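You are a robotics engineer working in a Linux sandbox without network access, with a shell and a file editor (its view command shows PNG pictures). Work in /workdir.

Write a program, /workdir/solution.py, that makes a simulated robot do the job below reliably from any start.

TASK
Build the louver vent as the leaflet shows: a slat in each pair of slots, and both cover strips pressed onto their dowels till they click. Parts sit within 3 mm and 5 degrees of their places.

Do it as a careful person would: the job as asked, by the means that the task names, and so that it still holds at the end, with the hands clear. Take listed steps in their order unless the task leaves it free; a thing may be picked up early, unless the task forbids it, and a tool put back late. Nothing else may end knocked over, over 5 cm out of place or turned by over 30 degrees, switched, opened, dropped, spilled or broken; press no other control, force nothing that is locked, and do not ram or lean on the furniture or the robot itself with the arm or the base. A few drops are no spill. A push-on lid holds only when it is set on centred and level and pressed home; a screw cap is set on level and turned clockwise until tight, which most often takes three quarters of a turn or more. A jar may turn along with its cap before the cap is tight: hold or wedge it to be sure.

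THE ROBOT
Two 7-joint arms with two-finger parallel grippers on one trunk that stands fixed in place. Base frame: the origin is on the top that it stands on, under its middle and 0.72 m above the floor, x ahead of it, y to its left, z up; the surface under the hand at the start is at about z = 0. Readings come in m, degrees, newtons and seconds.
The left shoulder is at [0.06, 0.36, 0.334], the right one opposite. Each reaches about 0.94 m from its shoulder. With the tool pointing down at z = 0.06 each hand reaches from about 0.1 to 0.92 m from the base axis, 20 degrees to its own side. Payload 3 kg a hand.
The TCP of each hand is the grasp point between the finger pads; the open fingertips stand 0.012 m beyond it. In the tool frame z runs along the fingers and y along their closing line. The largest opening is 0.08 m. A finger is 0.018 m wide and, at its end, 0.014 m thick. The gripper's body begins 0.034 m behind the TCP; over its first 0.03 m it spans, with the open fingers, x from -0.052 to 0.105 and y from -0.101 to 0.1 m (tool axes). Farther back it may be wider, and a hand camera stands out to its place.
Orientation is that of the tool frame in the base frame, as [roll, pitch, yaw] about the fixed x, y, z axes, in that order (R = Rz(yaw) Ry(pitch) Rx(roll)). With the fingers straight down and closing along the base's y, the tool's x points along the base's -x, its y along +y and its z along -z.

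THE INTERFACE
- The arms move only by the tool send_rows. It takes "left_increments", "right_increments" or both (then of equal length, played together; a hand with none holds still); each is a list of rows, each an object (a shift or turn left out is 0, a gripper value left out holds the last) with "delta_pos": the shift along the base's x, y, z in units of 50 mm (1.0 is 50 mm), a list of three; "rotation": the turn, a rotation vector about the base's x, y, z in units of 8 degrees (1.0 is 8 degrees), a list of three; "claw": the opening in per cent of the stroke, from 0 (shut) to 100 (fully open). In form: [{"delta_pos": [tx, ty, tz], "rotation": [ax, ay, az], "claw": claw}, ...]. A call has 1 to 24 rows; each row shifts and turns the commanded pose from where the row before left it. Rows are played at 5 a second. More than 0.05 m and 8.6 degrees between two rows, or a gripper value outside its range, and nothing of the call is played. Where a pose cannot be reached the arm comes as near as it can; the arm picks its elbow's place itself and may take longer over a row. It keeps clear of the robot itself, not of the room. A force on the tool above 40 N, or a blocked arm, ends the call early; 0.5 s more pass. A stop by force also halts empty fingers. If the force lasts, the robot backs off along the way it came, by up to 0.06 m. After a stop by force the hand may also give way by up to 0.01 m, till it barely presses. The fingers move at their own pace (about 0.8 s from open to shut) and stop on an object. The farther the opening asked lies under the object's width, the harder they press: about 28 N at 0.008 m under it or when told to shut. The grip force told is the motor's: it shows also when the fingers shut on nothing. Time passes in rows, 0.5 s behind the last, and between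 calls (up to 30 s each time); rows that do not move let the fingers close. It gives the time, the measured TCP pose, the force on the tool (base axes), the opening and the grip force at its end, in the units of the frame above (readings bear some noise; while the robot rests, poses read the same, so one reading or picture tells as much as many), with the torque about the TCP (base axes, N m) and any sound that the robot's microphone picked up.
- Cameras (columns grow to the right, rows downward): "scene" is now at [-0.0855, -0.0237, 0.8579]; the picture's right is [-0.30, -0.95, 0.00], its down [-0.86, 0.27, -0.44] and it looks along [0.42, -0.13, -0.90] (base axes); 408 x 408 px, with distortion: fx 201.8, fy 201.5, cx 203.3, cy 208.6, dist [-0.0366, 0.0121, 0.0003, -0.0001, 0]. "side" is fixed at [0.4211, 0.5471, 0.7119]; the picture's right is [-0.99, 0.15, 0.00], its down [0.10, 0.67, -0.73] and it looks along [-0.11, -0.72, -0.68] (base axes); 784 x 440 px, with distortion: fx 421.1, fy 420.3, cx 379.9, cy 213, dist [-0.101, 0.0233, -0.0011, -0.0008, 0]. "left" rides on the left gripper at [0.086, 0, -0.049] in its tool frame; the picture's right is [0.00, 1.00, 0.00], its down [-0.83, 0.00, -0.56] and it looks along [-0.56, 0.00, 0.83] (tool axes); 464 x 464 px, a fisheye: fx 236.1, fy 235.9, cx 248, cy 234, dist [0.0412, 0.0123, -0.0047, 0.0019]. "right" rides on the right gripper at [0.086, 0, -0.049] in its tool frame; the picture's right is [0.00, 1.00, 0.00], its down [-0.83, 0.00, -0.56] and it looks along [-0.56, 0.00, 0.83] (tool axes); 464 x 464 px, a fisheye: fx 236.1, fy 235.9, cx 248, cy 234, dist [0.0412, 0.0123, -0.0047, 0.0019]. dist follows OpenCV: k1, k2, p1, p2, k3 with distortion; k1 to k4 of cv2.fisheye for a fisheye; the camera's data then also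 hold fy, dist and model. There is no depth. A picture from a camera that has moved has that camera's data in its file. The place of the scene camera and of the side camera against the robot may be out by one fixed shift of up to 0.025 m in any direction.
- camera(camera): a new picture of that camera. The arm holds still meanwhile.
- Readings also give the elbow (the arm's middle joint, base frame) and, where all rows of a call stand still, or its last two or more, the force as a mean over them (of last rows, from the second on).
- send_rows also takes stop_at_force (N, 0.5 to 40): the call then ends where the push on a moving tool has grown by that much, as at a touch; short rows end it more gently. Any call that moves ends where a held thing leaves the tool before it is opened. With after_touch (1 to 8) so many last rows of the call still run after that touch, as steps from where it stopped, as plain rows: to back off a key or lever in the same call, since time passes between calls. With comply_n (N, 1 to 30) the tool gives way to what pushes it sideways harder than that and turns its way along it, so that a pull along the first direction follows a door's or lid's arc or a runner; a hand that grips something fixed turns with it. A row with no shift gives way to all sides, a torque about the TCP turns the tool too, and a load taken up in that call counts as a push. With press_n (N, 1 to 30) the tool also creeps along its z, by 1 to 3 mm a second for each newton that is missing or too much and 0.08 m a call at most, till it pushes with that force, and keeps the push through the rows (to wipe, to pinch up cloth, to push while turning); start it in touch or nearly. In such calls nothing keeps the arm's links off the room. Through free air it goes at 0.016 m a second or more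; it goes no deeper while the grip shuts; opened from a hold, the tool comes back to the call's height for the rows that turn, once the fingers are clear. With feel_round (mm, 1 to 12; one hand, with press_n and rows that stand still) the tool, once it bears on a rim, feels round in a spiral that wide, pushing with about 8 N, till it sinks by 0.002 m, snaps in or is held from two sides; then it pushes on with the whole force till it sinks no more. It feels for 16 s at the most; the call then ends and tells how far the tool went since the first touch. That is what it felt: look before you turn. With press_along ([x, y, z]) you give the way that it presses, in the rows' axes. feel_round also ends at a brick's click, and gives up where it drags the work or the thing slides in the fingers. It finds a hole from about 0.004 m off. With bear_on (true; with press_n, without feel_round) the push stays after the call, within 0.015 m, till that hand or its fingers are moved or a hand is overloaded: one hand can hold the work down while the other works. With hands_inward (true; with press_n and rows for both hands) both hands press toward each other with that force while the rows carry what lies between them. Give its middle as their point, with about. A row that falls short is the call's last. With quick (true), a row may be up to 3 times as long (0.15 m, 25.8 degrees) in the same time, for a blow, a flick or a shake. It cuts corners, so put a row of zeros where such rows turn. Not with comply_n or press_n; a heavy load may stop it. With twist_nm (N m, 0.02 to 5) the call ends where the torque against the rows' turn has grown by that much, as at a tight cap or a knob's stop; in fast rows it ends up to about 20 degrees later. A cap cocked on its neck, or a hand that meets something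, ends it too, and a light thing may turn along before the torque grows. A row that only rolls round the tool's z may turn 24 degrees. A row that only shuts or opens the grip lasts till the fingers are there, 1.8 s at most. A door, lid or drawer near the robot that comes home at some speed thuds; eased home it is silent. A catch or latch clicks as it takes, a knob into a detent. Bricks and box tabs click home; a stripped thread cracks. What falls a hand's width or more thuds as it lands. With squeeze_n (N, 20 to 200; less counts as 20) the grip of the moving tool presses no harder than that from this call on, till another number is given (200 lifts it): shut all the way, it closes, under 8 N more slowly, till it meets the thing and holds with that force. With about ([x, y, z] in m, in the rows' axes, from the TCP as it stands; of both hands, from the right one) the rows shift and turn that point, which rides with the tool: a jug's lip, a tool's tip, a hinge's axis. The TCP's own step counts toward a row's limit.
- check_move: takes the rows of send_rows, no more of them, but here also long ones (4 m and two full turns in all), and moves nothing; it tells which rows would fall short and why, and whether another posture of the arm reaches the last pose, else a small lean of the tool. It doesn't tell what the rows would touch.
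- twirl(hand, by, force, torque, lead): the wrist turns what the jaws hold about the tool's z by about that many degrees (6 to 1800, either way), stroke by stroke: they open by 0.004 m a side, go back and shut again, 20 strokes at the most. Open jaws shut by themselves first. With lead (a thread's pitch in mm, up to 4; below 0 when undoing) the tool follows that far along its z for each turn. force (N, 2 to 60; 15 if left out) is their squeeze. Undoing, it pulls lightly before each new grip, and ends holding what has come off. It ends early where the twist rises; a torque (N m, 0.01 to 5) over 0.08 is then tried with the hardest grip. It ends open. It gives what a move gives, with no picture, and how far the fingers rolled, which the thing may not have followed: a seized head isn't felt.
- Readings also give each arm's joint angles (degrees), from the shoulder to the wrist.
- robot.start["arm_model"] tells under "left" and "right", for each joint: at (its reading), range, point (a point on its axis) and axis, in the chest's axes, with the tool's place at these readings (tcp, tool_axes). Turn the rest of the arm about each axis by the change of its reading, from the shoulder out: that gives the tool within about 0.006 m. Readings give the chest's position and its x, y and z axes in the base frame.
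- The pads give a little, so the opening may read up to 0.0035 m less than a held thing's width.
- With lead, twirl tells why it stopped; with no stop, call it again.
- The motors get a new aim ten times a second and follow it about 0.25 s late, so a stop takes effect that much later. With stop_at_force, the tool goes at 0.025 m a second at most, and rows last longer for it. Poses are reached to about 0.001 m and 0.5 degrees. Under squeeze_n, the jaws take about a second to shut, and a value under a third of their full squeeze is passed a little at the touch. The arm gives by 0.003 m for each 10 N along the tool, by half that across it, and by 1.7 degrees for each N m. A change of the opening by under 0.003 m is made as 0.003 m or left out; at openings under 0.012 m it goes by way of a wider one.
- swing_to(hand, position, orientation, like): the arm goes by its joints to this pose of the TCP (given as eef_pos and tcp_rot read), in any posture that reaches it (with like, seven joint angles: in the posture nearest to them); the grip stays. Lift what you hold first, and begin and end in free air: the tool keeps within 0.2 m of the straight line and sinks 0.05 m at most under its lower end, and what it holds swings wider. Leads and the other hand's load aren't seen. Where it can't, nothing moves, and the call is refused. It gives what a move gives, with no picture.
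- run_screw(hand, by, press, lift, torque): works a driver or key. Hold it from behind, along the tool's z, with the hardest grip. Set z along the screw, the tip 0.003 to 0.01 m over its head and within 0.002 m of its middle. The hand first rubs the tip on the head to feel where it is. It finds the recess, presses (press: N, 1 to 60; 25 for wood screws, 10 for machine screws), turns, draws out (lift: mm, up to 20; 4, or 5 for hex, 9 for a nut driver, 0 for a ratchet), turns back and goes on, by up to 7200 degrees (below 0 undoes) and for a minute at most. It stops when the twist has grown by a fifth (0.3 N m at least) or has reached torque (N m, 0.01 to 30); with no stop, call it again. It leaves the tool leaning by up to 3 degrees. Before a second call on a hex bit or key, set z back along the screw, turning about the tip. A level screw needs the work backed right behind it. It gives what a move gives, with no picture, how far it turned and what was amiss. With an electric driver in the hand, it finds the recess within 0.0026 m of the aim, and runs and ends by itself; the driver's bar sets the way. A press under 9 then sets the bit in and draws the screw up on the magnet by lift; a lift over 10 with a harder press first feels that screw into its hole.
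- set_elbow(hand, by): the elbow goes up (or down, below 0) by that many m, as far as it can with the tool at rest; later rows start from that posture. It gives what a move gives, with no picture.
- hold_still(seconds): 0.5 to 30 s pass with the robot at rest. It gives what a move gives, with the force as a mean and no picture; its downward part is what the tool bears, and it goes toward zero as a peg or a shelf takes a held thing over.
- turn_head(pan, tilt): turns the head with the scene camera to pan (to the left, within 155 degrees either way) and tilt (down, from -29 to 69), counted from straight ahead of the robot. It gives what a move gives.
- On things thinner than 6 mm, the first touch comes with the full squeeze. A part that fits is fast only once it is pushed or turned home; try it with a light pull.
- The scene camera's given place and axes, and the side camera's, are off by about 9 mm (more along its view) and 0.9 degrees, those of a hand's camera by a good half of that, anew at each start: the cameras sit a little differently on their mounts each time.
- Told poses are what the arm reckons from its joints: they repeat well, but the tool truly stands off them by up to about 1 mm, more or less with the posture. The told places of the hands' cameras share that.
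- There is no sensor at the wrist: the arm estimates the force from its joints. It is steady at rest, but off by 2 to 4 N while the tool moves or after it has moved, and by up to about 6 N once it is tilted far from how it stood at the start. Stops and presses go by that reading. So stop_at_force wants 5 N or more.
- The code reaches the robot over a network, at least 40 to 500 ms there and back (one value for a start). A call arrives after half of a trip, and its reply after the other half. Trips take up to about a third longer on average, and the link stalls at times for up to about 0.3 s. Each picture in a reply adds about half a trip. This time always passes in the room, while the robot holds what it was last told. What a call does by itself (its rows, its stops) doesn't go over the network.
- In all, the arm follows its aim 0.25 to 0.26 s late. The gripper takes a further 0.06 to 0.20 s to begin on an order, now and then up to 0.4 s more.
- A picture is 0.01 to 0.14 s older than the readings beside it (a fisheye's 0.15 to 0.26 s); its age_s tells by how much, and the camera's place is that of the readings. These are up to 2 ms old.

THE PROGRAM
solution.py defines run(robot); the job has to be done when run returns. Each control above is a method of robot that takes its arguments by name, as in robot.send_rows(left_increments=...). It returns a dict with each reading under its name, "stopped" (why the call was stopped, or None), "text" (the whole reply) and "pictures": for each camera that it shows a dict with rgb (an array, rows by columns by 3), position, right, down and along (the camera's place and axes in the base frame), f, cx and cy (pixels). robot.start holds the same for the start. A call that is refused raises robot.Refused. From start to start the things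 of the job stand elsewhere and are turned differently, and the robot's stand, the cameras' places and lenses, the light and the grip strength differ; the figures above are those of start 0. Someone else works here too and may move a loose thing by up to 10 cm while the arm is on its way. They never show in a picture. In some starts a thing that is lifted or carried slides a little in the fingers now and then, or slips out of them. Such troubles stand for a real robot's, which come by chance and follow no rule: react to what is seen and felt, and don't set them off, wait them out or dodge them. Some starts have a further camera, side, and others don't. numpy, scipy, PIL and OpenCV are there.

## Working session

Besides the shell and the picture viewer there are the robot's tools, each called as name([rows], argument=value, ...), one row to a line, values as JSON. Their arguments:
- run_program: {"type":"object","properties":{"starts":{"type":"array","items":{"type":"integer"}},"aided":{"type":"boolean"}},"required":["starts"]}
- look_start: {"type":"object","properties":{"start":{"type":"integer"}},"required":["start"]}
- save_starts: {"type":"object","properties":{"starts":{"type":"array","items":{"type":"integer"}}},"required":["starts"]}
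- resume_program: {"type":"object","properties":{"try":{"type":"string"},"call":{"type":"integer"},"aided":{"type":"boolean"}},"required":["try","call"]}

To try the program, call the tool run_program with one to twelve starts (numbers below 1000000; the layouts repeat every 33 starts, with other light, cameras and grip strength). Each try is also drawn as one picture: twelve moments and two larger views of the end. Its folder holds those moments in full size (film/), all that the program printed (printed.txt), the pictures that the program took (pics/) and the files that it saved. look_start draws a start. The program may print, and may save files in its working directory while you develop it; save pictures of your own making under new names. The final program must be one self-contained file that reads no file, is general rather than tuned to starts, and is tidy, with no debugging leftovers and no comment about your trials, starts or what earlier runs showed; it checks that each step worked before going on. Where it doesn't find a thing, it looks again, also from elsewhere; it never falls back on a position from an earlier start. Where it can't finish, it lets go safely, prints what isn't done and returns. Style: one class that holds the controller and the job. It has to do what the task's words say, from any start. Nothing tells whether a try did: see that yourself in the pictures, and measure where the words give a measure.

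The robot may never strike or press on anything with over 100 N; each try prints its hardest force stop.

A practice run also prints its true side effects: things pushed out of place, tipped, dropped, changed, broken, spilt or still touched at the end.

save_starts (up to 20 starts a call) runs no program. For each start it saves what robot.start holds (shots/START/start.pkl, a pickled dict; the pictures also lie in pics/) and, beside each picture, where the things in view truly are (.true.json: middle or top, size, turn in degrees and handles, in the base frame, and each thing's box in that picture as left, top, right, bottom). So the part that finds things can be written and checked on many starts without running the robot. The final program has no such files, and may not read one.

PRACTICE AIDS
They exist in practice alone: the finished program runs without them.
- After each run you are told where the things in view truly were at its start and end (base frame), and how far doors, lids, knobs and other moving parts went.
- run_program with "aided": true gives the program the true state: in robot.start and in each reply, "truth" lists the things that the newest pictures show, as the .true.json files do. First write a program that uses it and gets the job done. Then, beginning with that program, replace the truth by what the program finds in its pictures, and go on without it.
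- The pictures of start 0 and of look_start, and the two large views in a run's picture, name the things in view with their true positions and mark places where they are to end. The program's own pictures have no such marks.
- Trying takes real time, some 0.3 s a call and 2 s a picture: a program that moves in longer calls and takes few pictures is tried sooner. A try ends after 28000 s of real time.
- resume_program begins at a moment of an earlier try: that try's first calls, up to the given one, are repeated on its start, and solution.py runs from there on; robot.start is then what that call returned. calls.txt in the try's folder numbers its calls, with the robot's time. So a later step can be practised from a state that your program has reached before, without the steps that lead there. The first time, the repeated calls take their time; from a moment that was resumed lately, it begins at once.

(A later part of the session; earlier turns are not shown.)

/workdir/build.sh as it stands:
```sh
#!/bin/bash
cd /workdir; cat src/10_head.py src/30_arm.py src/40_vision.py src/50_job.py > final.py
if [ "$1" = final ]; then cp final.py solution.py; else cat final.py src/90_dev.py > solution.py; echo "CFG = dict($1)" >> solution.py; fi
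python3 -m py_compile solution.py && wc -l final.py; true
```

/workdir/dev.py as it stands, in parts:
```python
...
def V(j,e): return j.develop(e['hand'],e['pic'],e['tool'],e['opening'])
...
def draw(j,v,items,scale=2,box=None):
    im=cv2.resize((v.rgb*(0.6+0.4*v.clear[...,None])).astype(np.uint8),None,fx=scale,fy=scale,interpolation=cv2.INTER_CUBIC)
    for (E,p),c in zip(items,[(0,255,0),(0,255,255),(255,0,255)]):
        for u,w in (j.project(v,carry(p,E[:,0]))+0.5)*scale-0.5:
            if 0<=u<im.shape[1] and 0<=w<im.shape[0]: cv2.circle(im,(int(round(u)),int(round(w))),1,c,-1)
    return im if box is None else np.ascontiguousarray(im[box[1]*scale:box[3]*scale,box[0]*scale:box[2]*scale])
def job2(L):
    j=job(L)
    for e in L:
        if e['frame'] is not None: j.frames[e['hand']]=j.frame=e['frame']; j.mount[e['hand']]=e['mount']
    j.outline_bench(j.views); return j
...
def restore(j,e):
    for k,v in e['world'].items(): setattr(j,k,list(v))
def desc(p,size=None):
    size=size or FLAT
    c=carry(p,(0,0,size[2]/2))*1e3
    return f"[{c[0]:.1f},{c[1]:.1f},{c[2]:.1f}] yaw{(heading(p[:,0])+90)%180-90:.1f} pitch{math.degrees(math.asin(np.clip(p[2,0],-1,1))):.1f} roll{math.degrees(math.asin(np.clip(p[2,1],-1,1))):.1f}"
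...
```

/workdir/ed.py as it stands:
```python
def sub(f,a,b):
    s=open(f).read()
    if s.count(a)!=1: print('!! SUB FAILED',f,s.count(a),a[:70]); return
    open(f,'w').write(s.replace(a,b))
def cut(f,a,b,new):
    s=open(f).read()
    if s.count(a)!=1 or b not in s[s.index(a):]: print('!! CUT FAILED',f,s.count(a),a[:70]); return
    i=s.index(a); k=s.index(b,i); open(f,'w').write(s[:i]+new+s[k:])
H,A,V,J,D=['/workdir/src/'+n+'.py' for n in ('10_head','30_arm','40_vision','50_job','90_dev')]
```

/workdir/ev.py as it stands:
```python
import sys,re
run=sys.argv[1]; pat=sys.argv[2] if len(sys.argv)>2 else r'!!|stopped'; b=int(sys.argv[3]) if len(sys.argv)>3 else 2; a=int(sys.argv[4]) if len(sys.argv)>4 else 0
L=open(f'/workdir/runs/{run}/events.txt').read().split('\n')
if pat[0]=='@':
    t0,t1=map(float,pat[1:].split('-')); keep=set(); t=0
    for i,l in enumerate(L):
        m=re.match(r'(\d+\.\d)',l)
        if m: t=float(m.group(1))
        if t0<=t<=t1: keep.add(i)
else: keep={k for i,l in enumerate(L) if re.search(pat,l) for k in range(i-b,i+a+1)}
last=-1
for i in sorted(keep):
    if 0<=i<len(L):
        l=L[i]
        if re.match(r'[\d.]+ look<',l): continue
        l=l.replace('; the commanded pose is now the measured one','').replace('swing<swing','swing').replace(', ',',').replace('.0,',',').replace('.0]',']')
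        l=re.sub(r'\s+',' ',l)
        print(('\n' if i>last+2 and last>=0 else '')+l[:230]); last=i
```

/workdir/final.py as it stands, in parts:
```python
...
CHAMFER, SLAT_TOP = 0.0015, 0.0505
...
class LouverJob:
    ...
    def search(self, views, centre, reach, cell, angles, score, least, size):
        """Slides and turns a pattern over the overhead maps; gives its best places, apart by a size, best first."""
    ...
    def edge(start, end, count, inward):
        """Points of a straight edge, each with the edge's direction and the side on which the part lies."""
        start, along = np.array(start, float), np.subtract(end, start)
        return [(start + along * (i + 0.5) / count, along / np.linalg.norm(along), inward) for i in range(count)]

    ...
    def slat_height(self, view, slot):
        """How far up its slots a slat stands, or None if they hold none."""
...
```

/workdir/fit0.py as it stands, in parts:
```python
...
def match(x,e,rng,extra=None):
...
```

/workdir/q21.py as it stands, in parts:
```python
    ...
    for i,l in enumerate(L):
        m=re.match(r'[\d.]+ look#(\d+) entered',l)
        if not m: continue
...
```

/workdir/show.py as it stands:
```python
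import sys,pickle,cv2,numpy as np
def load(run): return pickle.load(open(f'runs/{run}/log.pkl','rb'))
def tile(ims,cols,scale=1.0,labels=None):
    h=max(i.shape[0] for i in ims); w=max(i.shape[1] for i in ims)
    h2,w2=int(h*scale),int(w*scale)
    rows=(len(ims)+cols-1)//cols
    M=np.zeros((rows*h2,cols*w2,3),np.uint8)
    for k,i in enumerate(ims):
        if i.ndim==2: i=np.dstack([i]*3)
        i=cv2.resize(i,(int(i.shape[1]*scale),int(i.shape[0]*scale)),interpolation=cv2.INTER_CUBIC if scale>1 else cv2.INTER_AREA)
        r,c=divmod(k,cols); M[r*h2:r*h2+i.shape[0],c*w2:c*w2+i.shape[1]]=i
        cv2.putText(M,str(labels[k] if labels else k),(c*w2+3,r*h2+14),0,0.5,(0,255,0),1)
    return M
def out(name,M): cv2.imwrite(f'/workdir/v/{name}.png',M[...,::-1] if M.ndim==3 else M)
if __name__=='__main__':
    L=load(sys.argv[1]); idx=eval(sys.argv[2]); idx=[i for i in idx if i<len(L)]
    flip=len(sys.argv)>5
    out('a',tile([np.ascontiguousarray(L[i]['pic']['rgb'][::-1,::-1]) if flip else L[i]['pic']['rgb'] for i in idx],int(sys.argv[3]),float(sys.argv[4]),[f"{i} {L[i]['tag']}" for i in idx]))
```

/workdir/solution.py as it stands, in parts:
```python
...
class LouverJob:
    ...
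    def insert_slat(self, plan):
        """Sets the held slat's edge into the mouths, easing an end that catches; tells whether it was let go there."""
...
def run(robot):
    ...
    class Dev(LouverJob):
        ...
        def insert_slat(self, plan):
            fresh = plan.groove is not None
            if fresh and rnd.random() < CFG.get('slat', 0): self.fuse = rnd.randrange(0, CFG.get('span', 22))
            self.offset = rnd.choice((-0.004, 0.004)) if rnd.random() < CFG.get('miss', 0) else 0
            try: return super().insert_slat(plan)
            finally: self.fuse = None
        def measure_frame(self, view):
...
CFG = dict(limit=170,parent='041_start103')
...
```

```bash
cd /workdir; python3 ev.py 043_start103 @465-632 | cut -c1-220 | grep -v "swing<travel<look_round\|move<travel<look_round\|move<withdraw<travel\|look<look_round\|look#.*look_round\|settle" | head -90
```

```text
!! stray#3
480.8 grip<fetch<fetch_or_drag l [496.4,8.9,160.3] [180,-20,180] F=[1.5,0.2,0.5] o=0.0255 q=[35,24,0,111,13,63,28] 
483.6 swing<travel<fetch l [410.8,40.6,125.3] [156.3,0.2,-177.7] F=[1.6,-1.1,0.2] o=0.0255 q=[47,16,0,129,-19,55,63] 
484.9 move<travel<fetch l [410.3,39.9,91.9] [156.3,0.1,-177.7] F=[0.4,0.5,-0.1] o=0.0255 q=[47,21,0,129,-20,51,64] 
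485.7 move<take<fetch l [410.2,40.4,91.5] [156.3,0.1,-177.7] F=[0.2,0,0.4] o=0.0255 q=[47,21,0,129,-20,51,64] 
487.1 move<take<fetch l [404.9,47.7,74.7] [156.3,0.1,-177.7] F=[1.8,-0.3,0.4] o=0.0255 q=[47,22,0,130,-21,48,65] 
493.6 move<take<fetch l [399.2,55.6,56.3] [156.3,0,-177.6] F=[0.2,0.2,0.3] o=0.0255 q=[47,23,-1,132,-22,45,66] 
494.8 grip<take<fetch l [399.6,55.9,58.1] [155.6,-0.2,-177.9] F=[0.8,1.6,4.7] o=0.0097 q=[47,23,-1,131,-22,46,66] 
497.5 move<take<fetch l [405.3,33.6,82.1] [154.5,0.2,-176.7] F=[7,2.4,-2.8] o=0.0073 q=[48,23,0,127,-20,52,67] ["stopped in row 10 (left hand): the force on the tool changed by as much as was asked; the commanded pose no
499.0 grip<take<fetch l [405.3,33.1,82] [154.4,0.2,-176.7] F=[1.5,-0.8,-1.4] o=0.0264 q=[48,23,0,127,-20,53,67] 
500.0 move<take<fetch l [412.3,20.8,110.5] [155.4,0.2,-176.7] F=[-0.2,0.4,0.4] o=0.0264 q=[48,21,1,125,-19,56,65] 
!! take x
501.0 move<withdraw<look_round l [412.1,20.7,126.3] [155.4,0.2,-176.7] F=[0.2,0.1,0.3] o=0.0264 q=[47,19,1,125,-18,58,65] 
502.7 grip<look_round<find_stray l [412.2,20.6,126.2] [155.4,0.2,-176.7] F=[0.2,0.2,0.1] o=0.0801 q=[47,19,1,125,-18,58,65] 
!! stray#7
529.9 grip<fetch<fetch_or_drag r [340.2,-359.8,660.3] [180,-19.9,179.9] F=[-1.1,0.8,-1] o=0.0466 q=[0,-24,0,90,0,133,0] 
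531.1 move<withdraw<park l [444.7,-34.8,160.1] [179.9,-19.9,-179.7] F=[0.2,-0.4,0.6] o=0.0801 q=[39,21,3,114,14,60,34] 
533.6 swing<park<travel l [339.7,360.4,659.9] [-179.9,-19.8,179.9] F=[-0.4,0.4,-0.1] o=0.0801 q=[0,-24,0,90,0,133,0] 
536.6 swing<travel<fetch r [394.3,56.4,125.1] [174.9,-13.1,-155.7] F=[-0.2,-0.9,-0.5] o=0.0466 q=[47,20,2,123,13,47,16] 
537.6 move<travel<fetch r [395.3,55.8,104] [174.8,-13.1,-155.7] F=[1.1,-0.3,0.2] o=0.0466 q=[47,23,2,123,13,45,15] 
538.4 move<take<fetch r [395,55.7,104] [174.9,-13.1,-155.7] F=[0.7,0.2,-0.1] o=0.0466 q=[47,23,2,123,13,45,15] 
540.6 move<take<fetch r [384.4,55.3,65.8] [174.9,-13.1,-155.6] F=[0.5,-0.7,-0.5] o=0.0466 q=[47,27,3,124,14,40,14] 
546.2 move<take<fetch r [381.4,55,50.2] [175.2,-12.9,-155.7] F=[-0.3,0.1,2.7] o=0.0466 q=[47,29,3,124,14,38,15] ["stopped in row 5 (right hand): the force on the tool changed by as much as was asked; the commanded pose n
547.9 grip<take<fetch r [381,55.2,50.2] [175.2,-12.9,-155.7] F=[-1,0.7,-1.2] o=0.0374 q=[47,29,3,124,14,38,15] 
549.3 move<take<fetch r [380.6,55.3,70.2] [175.2,-12.9,-155.7] F=[0.3,-0.6,-0.9] o=0.0374 q=[47,26,3,125,13,40,15] 
550.6 move<withdraw<bring r [381,55.3,104.6] [175.2,-12.9,-155.7] F=[0.5,0.3,-0.6] o=0.0374 q=[47,22,3,125,13,44,16] 
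552.4 move<sweep<<genexpr> r [350.3,1.5,172.9] [134.8,0,-164.8] F=[1.6,-2.4,-0.3] o=0.0374 q=[29,1,15,148,83,39,-44] 
553.2 look#8 present right
 fit n=112 met=0.93 [ 0.1 -0.5 5.9] [-0. 1.2 0.4]
 fit n=112 met=0.93 [-0. -0. 0.1] [-0. 0.1 0.1]
554.8 grip<hand_over<recover_slat l [339.8,360.1,659.8] [-180,-20,179.9] F=[-0.2,0.8,0.3] o=0.026 q=[0,-24,0,90,0,133,0] 
557.5 swing<hand_over<recover_slat l [408.8,119.3,251.6] [-133.3,-14,-177.2] F=[0.7,2.1,2.8] o=0.026 q=[18,-14,2,152,65,55,-18] 
558.7 move<hand_over<recover_slat l [423.2,63.9,195.6] [-133.4,-14,-177.4] F=[1.8,0.3,1.7] o=0.026 q=[22,0,6,146,76,47,-24] 
560.5 move<hand_over<recover_slat l [428.3,43.4,174.7] [-133.4,-13.9,-177.3] F=[1.5,2.7,2.2] o=0.026 q=[23,5,8,143,79,45,-27] 
561.8 grip<hand_over<recover_slat l [428.2,43.6,174.5] [-133.5,-13.8,-177.4] F=[1.2,2.5,2.1] o=0.0053 q=[23,5,8,143,79,44,-27] 
562.8 grip<hand_over<recover_slat r [350.8,1.3,172.6] [134.9,-0.1,-164.7] F=[1.4,-0.8,-0.9] o=0.0563 q=[29,1,14,148,83,39,-44] 
564.4 move<hand_over<recover_slat r [370.8,-74.4,250.6] [135,-0.1,-164.8] F=[1.1,-1.9,-1.7] o=0.0563 q=[22,-16,8,154,65,52,-33] 
567.2 swing<park<travel r [339.9,-360.5,660.1] [180,-20.1,180] F=[-0.3,-0.2,-0.9] o=0.0563 q=[1,-24,-1,90,0,134,0] 
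570.8 swing<travel<hand_over l [424.6,49.2,150.1] [-152.9,-16,-8.1] F=[-0.4,0.2,-0.9] o=0.0053 q=[45,11,3,135,-42,50,-104] 
571.9 move<sweep<<genexpr> l [410.1,50,105.3] [-152.8,-16.1,-8.1] F=[2,-0.3,0.6] o=0.0053 q=[46,16,3,136,-46,46,-98] 
572.7 move<bring<insert_slat l [410.3,49.9,87.9] [-152.9,-16,-8.1] F=[1.1,0.2,0] o=0.0053 q=[46,18,3,135,-48,45,-96] 
573.5 look#9 present left
 fit n=112 met=0.95 [-1.9 0. 3.8] [ 0. -2. -0.]
 fit n=112 met=0.93 [0.1 0. 0.1] [ 0. -0.1 0. ]
 fit n=390 met=0.94 [ 0.7 -0.5 0.2] [-0.1 0. 0.1]
576.6 move<insert_slat<build_slats l [425.9,47.9,65.9] [-152.6,-17.9,-9] F=[0.5,-2.9,0.1] o=0.0053 q=[48,23,-1,133,-52,42,-93] 
577.6 grip<insert_slat<build_slats l [425.9,49,64.7] [-152.6,-17.8,-8.9] F=[1.5,-0.1,-0.4] o=0.0123 q=[48,23,-1,133,-52,42,-92] 
578.4 insert_slat<build_slats<run l [425.9,48.7,64.9] [-152.6,-17.9,-9] F=[1.4,0,-0.5] o=0.0123 q=[48,23,-1,133,-52,42,-92] 
579.6 move<insert_slat<build_slats l [426.3,37.9,86.5] [-152.6,-17.9,-8.9] F=[0.6,0,-1.5] o=0.0123 q=[48,20,1,132,-49,45,-95] 
580.9 move<slat_is_home<build_slats l [425.9,77.7,124.9] [-152.7,-17.9,-9] F=[0.4,0.8,-2] o=0.0123 q=[45,11,0,139,-49,45,-99] 
581.7 look#10 slat_is_home left
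 fit n=390 met=0.96 [ 0.6 -0.1 0. ] [-0.1 0. 0.2]
583.0 grip<fetch<fetch_slat l [426,78,125.1] [-152.6,-17.9,-8.9] F=[0.8,0.9,-2.2] o=0.0264 q=[45,11,0,139,-49,45,-99] 
586.0 swing<travel<fetch l [319.7,-368.6,124.8] [-179.7,0,-27.1] F=[0.5,0,-1.3] o=0.0264 q=[69,56,3,62,-3,62,-136] 
587.2 move<travel<fetch l [297.4,-367.1,87.1] [-179.9,0,-27.1] F=[-0.2,0.4,0.3] o=0.0264 q=[70,57,3,66,-4,57,-134] 
588.1 look#11 fetch left
 fit n=124 met=0.70 [-2.1 0.1 -0. ] [-0. -0. 0.8]
 fit n=124 met=0.71 [4.3 0. 0. ] [-0. 0. 0.8]
 fit n=124 met=0.00 [-0.1 0.2 -0. ] [-0. 0. 0.8]
589.2 move<take<fetch l [296.5,-369,87] [-179.9,0,-26.5] F=[0.7,1.4,0.6] o=0.0264 q=[70,58,3,65,-3,57,-133] 
590.6 move<take<fetch l [296.6,-369.2,68.5] [-179.9,0,-26.5] F=[0.4,-0.3,-1] o=0.0264 q=[70,60,3,64,-4,56,-133] 
597.1 move<take<fetch l [297,-369.8,47] [-179.9,0,-26.5] F=[0,0.8,1.4] o=0.0264 q=[70,62,4,63,-4,55,-133] 
598.4 grip<take<fetch l [297,-369.9,47.4] [179.6,-0.3,-26.5] F=[0.5,-1.1,2] o=0.0055 q=[70,62,4,64,-4,54,-133] 
600.0 move<take<fetch l [296.8,-369,67] [179.7,-0.3,-26.5] F=[0.8,0.1,-1.3] o=0.0053 q=[69,60,4,65,-4,55,-133] 
601.3 move<withdraw<bring l [319.7,-370.4,105.1] [179.8,0.2,-26.7] F=[-0.4,-0.8,0.9] o=0.0053 q=[69,58,3,61,-3,60,-135] 
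603.8 move<sweep<<genexpr> l [444.6,-186.9,105.1] [-150.1,-0.1,0] F=[-0.5,-0.8,0.6] o=0.0053 q=[66,55,-10,67,-8,84,-120] 
606.2 move<sweep<<genexpr> l [444.4,75.6,105.4] [-150.2,-0.2,-0.1] F=[1.8,0,-0.9] o=0.0053 q=[61,22,-18,127,-18,55,-124] 
607.0 move<bring<insert_slat l [444.9,75.2,85.8] [-150,-0.1,0] F=[0.8,0.8,-0.4] o=0.0053 q=[61,24,-18,126,-18,53,-123] 
607.8 look#12 present left
 fit n=112 met=0.86 [-0.2 0. 0.2] [-0. -0. 0.]
 fit n=112 met=0.86 [-0. 0. 0.] [ 0. 0. -0.]
 fit n=390 met=0.92 [ 0.7 -0.3 -0.1] [-0.2 0.1 0.1]
614.4 move<insert_slat<build_slats l [444.4,75.3,60.4] [-148.9,-0.1,0] F=[-1.3,-0.9,-0.8] o=0.0053 q=[62,29,-18,125,-17,51,-123] 
615.4 grip<insert_slat<build_slats l [444.4,75.3,60.3] [-148.9,-0.1,0] F=[-1.1,-0.7,-1.3] o=0.0123 q=[62,29,-18,125,-17,51,-123] 
616.2 insert_slat<build_slats<run l [444.4,75.3,60.3] [-148.9,-0.1,0] F=[-1.1,-0.7,-1.4] o=0.0123 q=[62,29,-18,125,-17,51,-123] 
617.5 move<insert_slat<build_slats l [444.6,63.5,81.1] [-148.9,-0.1,0] F=[1.3,-0.6,-0.8] o=0.0123 q=[62,27,-18,124,-17,54,-123] 
618.7 move<slat_is_home<build_slats l [444.3,102.9,124.9] [-149.1,-0.1,0] F=[1.2,-0.4,-1.6] o=0.0123 q=[61,17,-20,130,-21,56,-124] 
619.5 look#13 slat_is_home left
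 fit n=390 met=0.86 [ 0.8 -0.4 -0.1] [-0.1 0.1 0.1]
620.8 grip<fetch<fetch_slat l [444.2,103,124.8] [-148.9,-0.1,0] F=[1.2,-0.5,-1.2] o=0.0264 q=[61,18,-20,130,-21,57,-124] 
!! swing failed left [ 0.279 -0.404 0.125]
!! ['it found no way there; nothing moved']
623.7 swing<travel<fetch l [361.9,-150.9,125.2] [-164.4,-12.6,78.3] F=[-1,0,0] o=0.0264 q=[57,34,2,100,2,67,-43] 
!! swing failed left [ 0.279 -0.404 0.125]
!! ['it found no way there; nothing moved']
!! travel x
626.7 swing<park<survey l [339.7,360.2,500.1] [179.9,-20,-179.9] F=[1.1,1.7,0.4] o=0.0264 q=[0,-35,0,125,0,110,0] 
628.5 swing<park<survey r [340.3,-359.6,500.3] [-180,-20.1,179.9] F=[-0.7,-0.5,0] o=0.0563 q=[1,-35,-1,125,0,110,1] 
630.3 swing<park<run l [340.3,360.3,659.6] [179.9,-19.9,-179.9] F=[0.9,0,0.8] o=0.0264 q=[0,-24,0,90,0,133,0] 
```

```bash
cd /workdir; cat > e69.py <<'E'
from ed import *
sub(D,'''            self.offset = rnd.choice((-0.004, 0.004)) if rnd.random() < CFG.get('miss', 0) else 0
            try: return super().insert_slat(plan)
            finally: self.fuse = None''','''            self.offset = rnd.choice((-1, 1)) * rnd.uniform(*CFG.get('off', (0.004, 0.004))) if fresh and rnd.random() < CFG.get('miss', 0) else 0
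            self.blind = bool(self.offset) and rnd.random() < CFG.get('blind', 0)
            if self.blind: events.append('!! blind')
            try: return super().insert_slat(plan)
            finally: self.fuse = None; self.blind = False
        blind = False
        def force(self, hand): return super().force(hand) * (not self.blind)''')
E
python3 e69.py; ./build.sh 'miss=0.6,off=(0.0012,0.003),blind=0.55,limit=1700,seed=12'; tail -1 solution.py
```

```text
1469 final.py
CFG = dict(miss=0.6,off=(0.0012,0.003),blind=0.55,limit=1700,seed=12)
```

run_program(starts=[100,102,103,105,107,108,109,111])

```text
start 100: the program ran to its end; ended at 1473 s after 964 calls; force stops 0; side effects: none; picture: runs/044_start100/film.png
truly, at the start (base frame, m): louver slat middle [0.462, 0.498, 0.031], turned -88.0 degrees; louver slat middle [0.463, 0.458, 0.031], turned -88.0 degrees; louver slat middle [0.464, 0.418, 0.031], turned -88.0 degrees; louver slat middle [0.465, 0.378, 0.031], turned -88.0 degrees; louver slat middle [0.32, -0.186, 0.031], turned -91.0 degrees; louver slat middle [0.319, -0.226, 0.031], turned -91.0 degrees; louver slat middle [0.319, -0.266, 0.031], turned -91.0 degrees; louver slat middle [0.318, -0.306, 0.031], turned -91.0 degrees; louver slat middle [0.317, -0.346, 0.031], turned -91.0 degrees; cover strip middle [0.157, -0.021, 0.006], turned -77.0 degrees; cover strip middle [0.249, 0.073, 0.006], turned -85.0 degrees; slat stand middle [0.464, 0.438, 0.012], turned 2.0 degrees; leaflet middle [0.692, 0.199, 0.133], turned -90.0 degrees; spring clamp middle [0.751, 0.536, 0.012], turned -98.0 degrees; folding rule middle [0.73, -0.4, 0.017], turned -80.0 degrees; slat stand middle [0.319, -0.266, 0.012],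 turned -1.0 degrees
truly, at the end (base frame, m): louver slat middle [0.445, 0.182, 0.02], turned -90.0 degrees; louver slat middle [0.445, 0.154, 0.02], turned -90.0 degrees; louver slat middle [0.445, 0.126, 0.02], turned 90.0 degrees; louver slat middle [0.445, 0.098, 0.02], turned -90.0 degrees; louver slat middle [0.445, -0.042, 0.02], turned 90.0 degrees; louver slat middle [0.445, -0.014, 0.02], turned -90.0 degrees; louver slat middle [0.445, 0.014, 0.02], turned -90.0 degrees; louver slat middle [0.445, 0.042, 0.02], turned -90.0 degrees; louver slat middle [0.445, 0.07, 0.02], turned -90.0 degrees; cover strip middle [0.362, 0.069, 0.042], turned -90.0 degrees; cover strip middle [0.528, 0.07, 0.042], turned -90.0 degrees
empty [] covers 2 forced 0 96s slat_is_home x; 148s insert_slat x; 153s sweep x; 260s slat_is_home x; 465s slat_is_home x; 518s insert_slat x; 572s take x; 707s slat_is_home x

start 102: the program ran to its end; ended at 845 s after 622 calls; force stops 0; side effects: none; picture: runs/044_start102/film.png
truly, at the start (base frame, m): louver slat middle [0.384, 0.471, 0.031], turned -108.0 degrees; louver slat middle [0.372, 0.433, 0.031], turned -108.0 degrees; louver slat middle [0.36, 0.394, 0.031], turned -108.0 degrees; louver slat middle [0.348, 0.356, 0.031], turned -108.0 degrees; louver slat middle [0.459, -0.213, 0.031], turned -90.0 degrees; louver slat middle [0.458, -0.253, 0.031], turned -90.0 degrees; louver slat middle [0.458, -0.293, 0.031], turned -90.0 degrees; louver slat middle [0.458, -0.333, 0.031], turned -90.0 degrees; louver slat middle [0.458, -0.373, 0.031], turned -90.0 degrees; cover strip middle [0.141, 0.124, 0.006], turned -92.0 degrees; cover strip middle [0.264, 0.09, 0.006], turned -81.0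 degrees; slat stand middle [0.458, -0.293, 0.012], turned 0.0 degrees; leaflet middle [0.696, 0.084, 0.133], turned -89.0 degrees; slat stand middle [0.366, 0.414, 0.012], turned -18.0 degrees; spring clamp middle [0.751, 0.536, 0.012], turned -98.0 degrees; folding rule middle [0.73, -0.4, 0.017], turned -80.0 degrees
truly, at the end (base frame, m): louver slat middle [0.445, 0.126, 0.02], turned -90.0 degrees; louver slat middle [0.445, 0.154, 0.02], turned -90.0 degrees; louver slat middle [0.445, 0.182, 0.02], turned -90.0 degrees; louver slat middle [0.445, 0.042, 0.02], turned -90.0 degrees; louver slat middle [0.444, -0.042, 0.02], turned -90.0 degrees; louver slat middle [0.445, -0.014, 0.02], turned -90.0 degrees; louver slat middle [0.445, 0.014, 0.02], turned -90.0 degrees; louver slat middle [0.444, 0.07, 0.02], turned 90.0 degrees; louver slat middle [0.445, 0.098, 0.02], turned -90.0 degrees; cover strip middle [0.362, 0.07, 0.042], turned -90.0 degrees; cover strip middle [0.528, 0.07, 0.042], turned -90.0 degrees
empty [] covers 2 forced 0 229s slat_is_home x; 288s insert_slat x; 417s slat_is_home x; 560s slat_is_home x; 620s slat_is_home x

start 103: the program ran to its end; ended at 1003 s after 723 calls; force stops 1, the hardest at 40 N; side effects: none; picture: runs/044_start103/film.png
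truly, at the start (base frame, m): louver slat middle [0.486, 0.457, 0.031], turned -90.0 degrees; louver slat middle [0.486, 0.417, 0.031], turned -90.0 degrees; louver slat middle [0.486, 0.377, 0.031], turned -90.0 degrees; louver slat middle [0.486, 0.337, 0.031], turned -90.0 degrees; louver slat middle [0.349, -0.263, 0.031], turned -116.0 degrees; louver slat middle [0.332, -0.299, 0.031], turned -116.0 degrees; louver slat middle [0.314, -0.335, 0.031], turned -116.0 degrees; louver slat middle [0.297, -0.371, 0.031], turned -116.0 degrees; louver slat middle [0.28, -0.407, 0.031], turned -116.0 degrees; cover strip middle [0.135, 0.073, 0.006], turned 68.0 degrees; cover strip middle [0.251, 0.025, 0.006], turned -93.0 degrees; leaflet middle [0.687, 0.097, 0.133], turned -87.0 degrees; slat stand middle [0.314, -0.335, 0.012], turned -26.0 degrees; slat stand middle [0.486, 0.397, 0.012], turned 0.0 degrees; folding rule middle [0.73, -0.45, 0.017], turned -80.0 degrees; spring clamp middle [0.751, 0.486, 0.012], turned -98.0 degrees
truly, at the end (base frame, m): louver slat middle [0.445, 0.076, 0.02], turned -90.0 degrees; louver slat middle [0.445, 0.048, 0.02], turned -90.0 degrees; louver slat middle [0.445, 0.02, 0.02], turned -90.0 degrees; louver slat middle [0.445, -0.008, 0.02], turned -90.0 degrees; louver slat middle [0.445, -0.092, 0.02], turned -90.0 degrees; louver slat middle [0.444, -0.064, 0.02], turned 90.0 degrees; louver slat middle [0.444, -0.036, 0.02], turned -90.0 degrees; louver slat middle [0.444, 0.104, 0.02], turned -90.0 degrees; louver slat middle [0.444, 0.132, 0.02], turned -90.0 degrees; cover strip middle [0.362, 0.02, 0.042], turned 90.0 degrees; cover strip middle [0.528, 0.02, 0.042], turned -90.0 degrees
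empty [] covers 2 forced 0 136s slat_is_home x; 191s insert_slat x; 369s slat_is_home x; 423s insert_slat x; 506s SLIP; 506s sweep x; 506s insert_slat x; 526s drag

start 105: the program ran to its end; ended at 1707 s after 1220 calls; force stops 2, the hardest at 40 N; side effects: lv strip1 is still touched; picture: runs/044_start105/film.png
truly, at the start (base frame, m): louver slat middle [0.512, 0.385, 0.031], turned -117.0 degrees; louver slat middle [0.494, 0.349, 0.031], turned -117.0 degrees; louver slat middle [0.476, 0.314, 0.031], turned -117.0 degrees; louver slat middle [0.458, 0.278, 0.031], turned -117.0 degrees; louver slat middle [0.477, -0.334, 0.031], turned -116.0 degrees; louver slat middle [0.459, -0.37, 0.031], turned -116.0 degrees; louver slat middle [0.441, -0.406, 0.031], turned -116.0 degrees; louver slat middle [0.424, -0.442, 0.031], turned -116.0 degrees; louver slat middle [0.406, -0.478, 0.031], turned -116.0 degrees; cover strip middle [0.15, 0.097, 0.006], turned 76.0 degrees; cover strip middle [0.242, -0.147, 0.006], turned -93.0 degrees; louver frame middle [0.445, -0.03, 0.023], turned -90.0 degrees; slat stand middle [0.441, -0.406, 0.012], turned -26.0 degrees; slat stand middle [0.485, 0.332, 0.012], turned -27.0 degrees; folding rule middle [0.73, -0.5, 0.017], turned -80.0 degrees; leaflet middle [0.723, -0.118, 0.133], turned -91.0 degrees
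truly, at the end (base frame, m): louver slat middle [0.445, 0.027, 0.02], turned -90.0 degrees; louver slat middle [0.445, -0.029, 0.02], turned -90.0 degrees; louver slat middle [0.445, -0.012, 0.032], turned -89.0 degrees; louver slat middle [0.445, -0.085, 0.02], turned -90.0 degrees; louver slat middle [0.445, -0.141, 0.02], turned -90.0 degrees; louver slat middle [0.445, -0.113, 0.02], turned -90.0 degrees; louver slat middle [0.445, -0.057, 0.02], turned -90.0 degrees; louver slat middle [0.445, 0.055, 0.02], turned -90.0 degrees; louver slat middle [0.445, 0.083, 0.02], turned -90.0 degrees; cover strip middle [0.15, 0.097, 0.006], turned 76.0 degrees; cover strip middle [0.387, 0.36, 0.645], turned 0.0 degrees
Not finished, time.
0 slats and 2 cover strips are not in place.
empty [] covers 0 forced 0 126s insert_slat x; 222s slat_is_home x; 348s slat_is_home x; 412s insert_slat x; 532s slat_is_home x; 578s take x; 623s take x; 670s take x

start 107: the program ran to its end; ended at 1309 s after 839 calls; force stops 0; side effects: none; picture: runs/044_start107/film.png
truly, at the start (base frame, m): louver slat middle [0.518, 0.323, 0.031], turned -127.0 degrees; louver slat middle [0.494, 0.291, 0.031], turned -127.0 degrees; louver slat middle [0.47, 0.259, 0.031], turned -127.0 degrees; louver slat middle [0.446, 0.227, 0.031], turned -127.0 degrees; louver slat middle [0.36, -0.351, 0.031], turned -111.0 degrees; louver slat middle [0.346, -0.388, 0.031], turned -111.0 degrees; louver slat middle [0.331, -0.425, 0.031], turned -111.0 degrees; louver slat middle [0.317, -0.462, 0.031], turned -111.0 degrees; louver slat middle [0.302, -0.5, 0.031], turned -111.0 degrees; cover strip middle [0.148, -0.006, 0.006], turned -107.0 degrees; cover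 strip middle [0.261, -0.099, 0.006], turned -89.0 degrees; leaflet middle [0.697, -0.085, 0.133], turned -87.0 degrees; louver frame middle [0.445, -0.08, 0.023], turned -90.0 degrees; slat stand middle [0.331, -0.425, 0.012], turned -21.0 degrees; slat stand middle [0.482, 0.275, 0.012], turned -37.0 degrees; folding rule middle [0.73, -0.55, 0.017], turned -80.0 degrees
truly, at the end (base frame, m): louver slat middle [0.445, -0.052, 0.02], turned -90.0 degrees; louver slat middle [0.445, -0.136, 0.02], turned -90.0 degrees; louver slat middle [0.445, -0.08, 0.02], turned -90.0 degrees; louver slat middle [0.445, -0.108, 0.02], turned -90.0 degrees; louver slat middle [0.445, -0.192, 0.02], turned -90.0 degrees; louver slat middle [0.445, -0.164, 0.02], turned -90.0 degrees; louver slat middle [0.445, -0.024, 0.02], turned -90.0 degrees; louver slat middle [0.446, 0.004, 0.02], turned -90.0 degrees; louver slat middle [0.445, 0.032, 0.02], turned -90.0 degrees; cover strip middle [0.362, -0.08, 0.042], turned -90.0 degrees; cover strip middle [0.528, -0.08, 0.042], turned -90.0 degrees
empty [] covers 2 forced 0 108s slat_is_home x; 159s take x; 215s insert_slat x; 220s sweep x; 409s slat_is_home x; 471s insert_slat x; 531s hand_over x; 673s insert_slat x

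start 108: the program ran to its end; ended at 1705 s after 1264 calls; force stops 1, the hardest at 40 N; side effects: none; picture: runs/044_start108/film.png
truly, at the start (base frame, m): louver slat middle [0.335, 0.276, 0.031], turned -103.0 degrees; louver slat middle [0.326, 0.237, 0.031], turned -103.0 degrees; louver slat middle [0.318, 0.198, 0.031], turned -103.0 degrees; louver slat middle [0.309, 0.159, 0.031], turned -103.0 degrees; louver slat middle [0.344, -0.431, 0.031], turned -75.0 degrees; louver slat middle [0.354, -0.47, 0.031], turned -75.0 degrees; louver slat middle [0.364, -0.508, 0.031], turned -75.0 degrees; louver slat middle [0.374, -0.547, 0.031], turned -75.0 degrees; louver slat middle [0.385, -0.586, 0.031], turned -75.0 degrees; cover strip middle [0.113, -0.142, 0.006], turned 96.0 degrees; cover strip middle [0.265, -0.198, 0.006], turned -95.0 degrees; leaflet middle [0.714, -0.11, 0.133], turned -91.0 degrees; slat stand middle [0.364, -0.508, 0.012], turned 15.0 degrees; louver frame middle [0.445, -0.13, 0.023], turned -90.0 degrees
truly, at the end (base frame, m): louver slat middle [0.446, -0.129, 0.02], turned -90.0 degrees; louver slat middle [0.446, -0.157, 0.02], turned -90.0 degrees; louver slat middle [0.446, -0.185, 0.02], turned -90.0 degrees; louver slat middle [0.446, -0.213, 0.02], turned -90.0 degrees; louver slat middle [0.446, -0.017, 0.02], turned -90.0 degrees; louver slat middle [0.446, -0.045, 0.02], turned -90.0 degrees; louver slat middle [0.445, -0.073, 0.02], turned -90.0 degrees; louver slat middle [0.447, -0.107, 0.033], turned -85.0 degrees; louver slat middle [0.445, -0.241, 0.02], turned -90.0 degrees; cover strip middle [0.113, -0.142, 0.006], turned 96.0 degrees; cover strip middle [0.444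, -0.132, 0.053], turned -89.0 degrees
Not finished, time.
0 slats and 2 cover strips are not in place.
empty [] covers 0 forced 0 88s slat_is_home x; 128s take x; 167s take x; 188s drag; 257s take x; 308s insert_slat x; 408s insert_slat x; 486s insert_slat x

start 109: the program ran to its end; ended at 1706 s after 1224 calls; force stops 2, the hardest at 40 N; side effects: lv strip1 is still touched; picture: runs/044_start109/film.png
truly, at the start (base frame, m): louver slat middle [0.445, 0.251, 0.031], turned -74.0 degrees; louver slat middle [0.456, 0.213, 0.031], turned -74.0 degrees; louver slat middle [0.467, 0.174, 0.031], turned -74.0 degrees; louver slat middle [0.478, 0.136, 0.031], turned -74.0 degrees; louver slat middle [0.506, -0.435, 0.031], turned -115.0 degrees; louver slat middle [0.489, -0.471, 0.031], turned -115.0 degrees; louver slat middle [0.472, -0.507, 0.031], turned -115.0 degrees; louver slat middle [0.455, -0.544, 0.031], turned -115.0 degrees; louver slat middle [0.438, -0.58, 0.031], turned -115.0 degrees; cover strip middle [0.112, -0.136, 0.006], turned -77.0 degrees; cover strip middle [0.223, -0.091, 0.006], turned -86.0 degrees; leaflet middle [0.651, -0.129, 0.133], turned -94.0 degrees; slat stand middle [0.472, -0.507, 0.012], turned -25.0 degrees; louver frame middle [0.395, -0.13, 0.023], turned -90.0 degrees; slat stand middle [0.462, 0.194, 0.012], turned 16.0 degrees; folding rule middle [0.68, -0.6, 0.017], turned -80.0 degrees
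truly, at the end (base frame, m): louver slat middle [0.394, -0.073, 0.02], turned -90.0 degrees; louver slat middle [0.395, -0.101, 0.02], turned -90.0 degrees; louver slat middle [0.395, -0.149, 0.032], turned -84.0 degrees; louver slat middle [0.395, -0.157, 0.02], turned -90.0 degrees; louver slat middle [0.395, -0.241, 0.02], turned -90.0 degrees; louver slat middle [0.395, -0.213, 0.02], turned -90.0 degrees; louver slat middle [0.395, -0.185, 0.02], turned -90.0 degrees; louver slat middle [0.394, -0.045, 0.02], turned -90.0 degrees; louver slat middle [0.395, -0.017, 0.02], turned -90.0 degrees; cover strip middle [0.478, -0.129, 0.042], turned -90.0 degrees; cover strip middle [0.385, 0.36, 0.645], turned 0.0 degrees
Not finished, time.
0 slats and 1 cover strips are not in place.
empty [] covers 1 forced 0 90s slat_is_home x; 132s take x; 190s HIT move<present<insert_slat; 202s SLIP; 202s insert_slat x; 254s hand_over x; 412s insert_slat x; 510s slat_is_home x

start 111: the program ran to its end; ended at 1365 s after 939 calls; force stops 0; side effects: none; picture: runs/044_start111/film.png
truly, at the start (base frame, m): louver slat middle [0.477, 0.421, 0.031], turned -57.0 degrees; louver slat middle [0.498, 0.387, 0.031], turned -57.0 degrees; louver slat middle [0.52, 0.353, 0.031], turned -57.0 degrees; louver slat middle [0.541, 0.32, 0.031], turned -57.0 degrees; louver slat middle [0.41, -0.261, 0.031], turned -57.0 degrees; louver slat middle [0.432, -0.294, 0.031], turned -57.0 degrees; louver slat middle [0.454, -0.328, 0.031], turned -57.0 degrees; louver slat middle [0.476, -0.361, 0.031], turned -57.0 degrees; louver slat middle [0.498, -0.394, 0.031], turned -57.0 degrees; cover strip middle [0.127, 0.045, 0.006], turned 72.0 degrees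; cover strip middle [0.225, -0.001, 0.006], turned -90.0 degrees; leaflet middle [0.668, -0.014, 0.133], turned -89.0 degrees; slat stand middle [0.454, -0.328, 0.012], turned 33.0 degrees; folding rule middle [0.68, -0.45, 0.017], turned -80.0 degrees; slat stand middle [0.509, 0.37, 0.012], turned 33.0 degrees; louver frame middle [0.395, 0.02, 0.023], turned -90.0 degrees
truly, at the end (base frame, m): louver slat middle [0.396, 0.076, 0.02], turned -90.0 degrees; louver slat middle [0.396, 0.048, 0.02], turned -90.0 degrees; louver slat middle [0.395, 0.02, 0.02], turned -90.0 degrees; louver slat middle [0.396, -0.008, 0.02], turned -90.0 degrees; louver slat middle [0.395, -0.092, 0.02], turned -90.0 degrees; louver slat middle [0.395, -0.064, 0.02], turned -90.0 degrees; louver slat middle [0.395, -0.036, 0.02], turned -90.0 degrees; louver slat middle [0.395, 0.132, 0.02], turned -90.0 degrees; louver slat middle [0.395, 0.104, 0.02], turned -90.0 degrees; cover strip middle [0.312, 0.02, 0.042], turned -90.0 degrees; cover strip middle [0.478, 0.02, 0.042], turned -90.0 degrees
empty [] covers 2 forced 0 71s swing failed left [ 0.396 -0.262  0.125]; 216s slat_is_home x; 267s take x; 315s take x; 365s take x; 420s hand_over x; 593s insert_slat x; 739s slat_is_home x
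```

```bash
cd /workdir; cat > q55.py <<'E'
from dev import *
import re
for r in sys.argv[1:]:
    L=load(r); print('==',r)
    ev=open(f'runs/{r}/events.txt').read().split('\n'); t=0; out_=[]
    for l in ev:
        m=re.match(r'([\d.]+) ',l)
        if m: t=float(m[1])
        if l.startswith('!! stray#'):
            k=int(re.search(r'#(\d+)',l)[1]); e=L[k]; s=e['stray']
            out_.append(f"\n  {t:.0f} #{k} slot{e['world']['empty'][:1]} "+('None' if s[2] is None else desc(s[2],s[0])))
        elif l.startswith('!! ') and 'blind' not in l and 'miss' not in l: out_.append(' |'+l[3:28])
        elif ' grip<take' in l and 'o=0.026' not in l and 'o=0.04' not in l: out_.append(' g'+re.search(r'o=([\d.]+)',l)[1][2:])
    print(''.join(out_)[:3300])
E
python3 q55.py 044_start105 044_start108 044_start109
```

```text
== 044_start105
 g0052 g0052 |insert_slat x
  153 #20 slot[1] [460.1,-368.7,32.4] yaw-26.2 pitch-0.5 roll-85.6 g0052 |slat_is_home x
  240 #31 slot[1] [444.8,-130.8,43.5] yaw1.3 pitch5.6 roll-46.1 g0053 g0052 g0052 |slat_is_home x
  367 #43 slot[3] [447.6,-68.1,31.7] yaw-14.3 pitch14.0 roll40.0 g0078 |insert_slat x
  436 #51 slot[3] [461.1,-55.2,25.2] yaw-21.7 pitch14.1 roll-2.8 g0373 g0052 |slat_is_home x
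  550 #61 slot[4] [442.9,-41.2,30.2] yaw13.6 pitch13.9 roll-36.9 g0086 |take x
  595 #65 slot[4] [443.7,-50.6,32.5] yaw22.1 pitch14.3 roll-40.3 g0088 g0258 |take x
  642 #69 slot[4] [446.3,-56.8,37.2] yaw28.8 pitch18.3 roll-36.4 g0082 g0258 |take x
  691 #73 slot[4] [447.7,-63.4,37.4] yaw36.3 pitch19.0 roll-33.0 g037 |hand_over x
  746 #77 slot[4] [357.8,-29.7,39.0] yaw90.0 pitch0.0 roll0.0 g0376 g0052 |insert_slat x
  875 #86 slot[5] [476.2,314.5,31.9] yaw-26.6 pitch1.1 roll-84.3 g0052 |HIT move<slat_is_home<bui |HIT move<slat_is_home<bui g0052 g0052 g0052 |insert_slat x
  1094 #107 slot[8] [406.7,-476.7,33.0] yaw-26.7 pitch0.9 roll-86.7 g0052 g0251
  1300 #122 slot[] [442.6,-31.3,42.0] yaw89.7 pitch0.0 roll0.0
  1372 #130 slot[] [443.9,-31.4,42.0] yaw-88.5 pitch0.0 roll0.0
  1445 #138 slot[] [442.6,-28.7,42.0] yaw89.7 pitch0.0 roll0.0 g027
  1510 #146 slot[] [445.2,-31.4,42.0] yaw-88.5 pitch0.0 roll0.0
  1576 #154 slot[] [442.6,-31.4,42.0] yaw-89.1 pitch0.0 roll0.0
== 044_start108
 g0054 |slat_is_home x
  104 #18 slot[0] [442.0,-249.1,32.3] yaw10.7 pitch15.4 roll-39.4 |take x
  147 #22 slot[0] [441.7,-249.0,32.7] yaw11.1 pitch15.4 roll-41.1 |take x
  188 #26 slot[0] [442.6,-249.3,34.4] yaw10.3 pitch14.0 roll-42.6 |drag
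  234 #30 slot[0] [442.1,-249.0,32.2] yaw10.9 pitch15.2 roll-39.2 |take x
  275 #34 slot[0] [442.2,-249.6,33.0] yaw10.8 pitch15.2 roll-39.1 g0061 |insert_slat x
  336 #40 slot[0] [356.8,-126.3,54.9] yaw-89.8 pitch0.1 roll-89.6 g0054 g0052 |insert_slat x
  436 #48 slot[1] [306.1,159.3,32.3] yaw-12.6 pitch0.4 roll-86.1 g0054 |insert_slat x
  513 #58 slot[1] [305.9,159.6,32.1] yaw-12.3 pitch-0.8 roll-86.6 g0054 |slat_is_home x
  593 #69 slot[1] [444.0,-234.5,44.0] yaw3.7 pitch5.4 roll-45.5 g0054 |insert_slat x
  654 #74 slot[1] [357.5,-128.9,55.8] yaw89.8 pitch0.2 roll-89.7 g0054 g0054 g0054 g0054 g0054 |HIT move<slat_is_home<bui g0052 g0052 g0052 |insert_slat x
  994 #103 slot[8] [343.1,-432.3,32.5] yaw15.0 pitch-1.9 roll-81.7 g0054 g0252
  1201 #118 slot[] [440.3,-130.6,42.0] yaw-89.4 pitch0.0 roll0.0 g0272
  1275 #126 slot[] [443.0,-131.9,42.0] yaw-87.6 pitch0.0 roll0.0 g027
  1345 #134 slot[] [444.2,-130.6,42.0] yaw-89.4 pitch0.0 roll0.0
  1419 #142 slot[] [442.9,-131.9,42.0] yaw-89.4 pitch0.0 roll0.0
  1491 #150 slot[] [438.9,-131.6,42.0] yaw87.0 pitch0.0 roll0.0 g0272
  1564 #158 slot[] [442.9,-131.9,42.0] yaw-89.4 pitch0.0 roll0.0 g027
  1634 #166 slot[] [444.2,-131.9,42.0] yaw-89.4 pitch0.0 roll0.0 g027
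== 044_start109
 g0052 |slat_is_home x
  107 #18 slot[0] [394.2,-255.9,41.6] yaw2.2 pitch8.0 roll-45.6 |take x
  151 #22 slot[0] [392.1,-247.7,32.5] yaw10.1 pitch15.2 roll-39.0 g0092 |HIT move<present<insert_s |SLIP |insert_slat x
  225 #30 slot[0] [361.7,-236.2,29.1] yaw63.2 pitch16.7 roll-13.2 g0372 |hand_over x
  280 #34 slot[0] [308.1,-132.0,39.0] yaw-89.6 pitch0.0 roll0.0 g0376 g0052 g0052 |insert_slat x
  444 #46 slot[2] [474.3,-505.5,31.9] yaw-24.5 pitch-0.2 roll-83.2 g0052 |slat_is_home x
  529 #57 slot[2] [394.8,-201.5,43.2] yaw-0.5 pitch6.1 roll46.6 g0072 g0052 g0052 |HIT move<slat_is_home<bui g0052 |slat_is_home x
  710 #74 slot[5] [394.4,-124.2,42.9] yaw-3.4 pitch4.2 roll46.1 |take x
  748 #78 slot[5] [394.6,-124.2,42.9] yaw-3.7 pitch4.1 roll45.3 |take x
  791 #82 slot[5] [393.5,-123.4,43.1] yaw-3.3 pitch-4.5 roll-45.4 |drag
  831 #86 slot[5] [396.4,-102.3,16.8] yaw0.5 pitch4.1 roll-41.1 g0052 g0052 |slat_is_home x
  925 #96 slot[7] [395.4,-62.1,45.5] yaw1.0 pitch-4.5 roll-46.2 g0066 |insert_slat x
  982 #101 slot[7] [306.7,-131.7,56.2] yaw-90.0 pitch0.8 roll-88.9 g0052 g0052 |slat_is_home x
  1090 #110 slot[8] [396.7,-22.3,32.4] yaw-8.9 pitch14.5 roll41.2 g0076 |insert_slat x |SLIP |sweep x
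  1138 #114 slot[8] [414.4,-27.0,26.4] yaw-16.4 pitch15.6 roll8.1 g0 |take x
  1190 #118 slot[8] [412.7,-34.8,28.9] yaw-23.0 pitch16.5 roll17.0 g0376 |hand_over x
  1238 #122 slot[8] [393.2,-143.1,30.0] yaw13.7 pitch15.0 roll-42.9 g008 |take x
  1283 #126 slot[8] [292.8,-131.7,39.0] yaw81.6 pitch0.0 roll0.0 g0374 |take x g0252 g0252 |press_strip x
  1483 #141 slot[] [306.0,-131.3,42.0] yaw87.8 pitch0.0 roll0.0 g0254
  1609 #148 slot[] [398.5,-132.0,42.0] yaw-89.2 pitch0.0 roll0.0
```

```bash
cd /workdir; cat > q56.py <<'E'
from dev import *
import re
ims=[]
for r in ('044_start105','044_start108','044_start109'):
    L=load(r); j=job2(L)
    ev=open(f'runs/{r}/events.txt').read()
    k=int(re.findall(r'look#(\d+)',ev[:ev.index('HIT move<slat_is_home')])[-1])
    for i in range(k,k+3):
        e=L[i]
        if e['tag']!='slat_is_home': break
        restore(j,e); v=V(j,e); h=j.slat_height(v,j.empty[0]); print(r,i,j.empty[0],h)
        if i in (k,k+2) or L[i+1]['tag']!='slat_is_home':
            home=j.home(j.frames[e['hand']],j.empty[0])
            ims.append(draw(j,v,[(np.array(j.edge((-0.06, -0.003, CHAMFER), (0.06, -0.003, CHAMFER), 30, (0, 1, 0))),home)],scale=2,box=(90,60,420,380)))
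out('a',tile(ims,3))
E
python3 q56.py
```

```text
044_start105 94 5 0.007750000000000001
044_start105 95 5 0.00875
044_start108 89 5 0.00875
044_start108 90 5 0.00875
044_start109 66 4 0.00875
044_start109 67 4 0.00825
```

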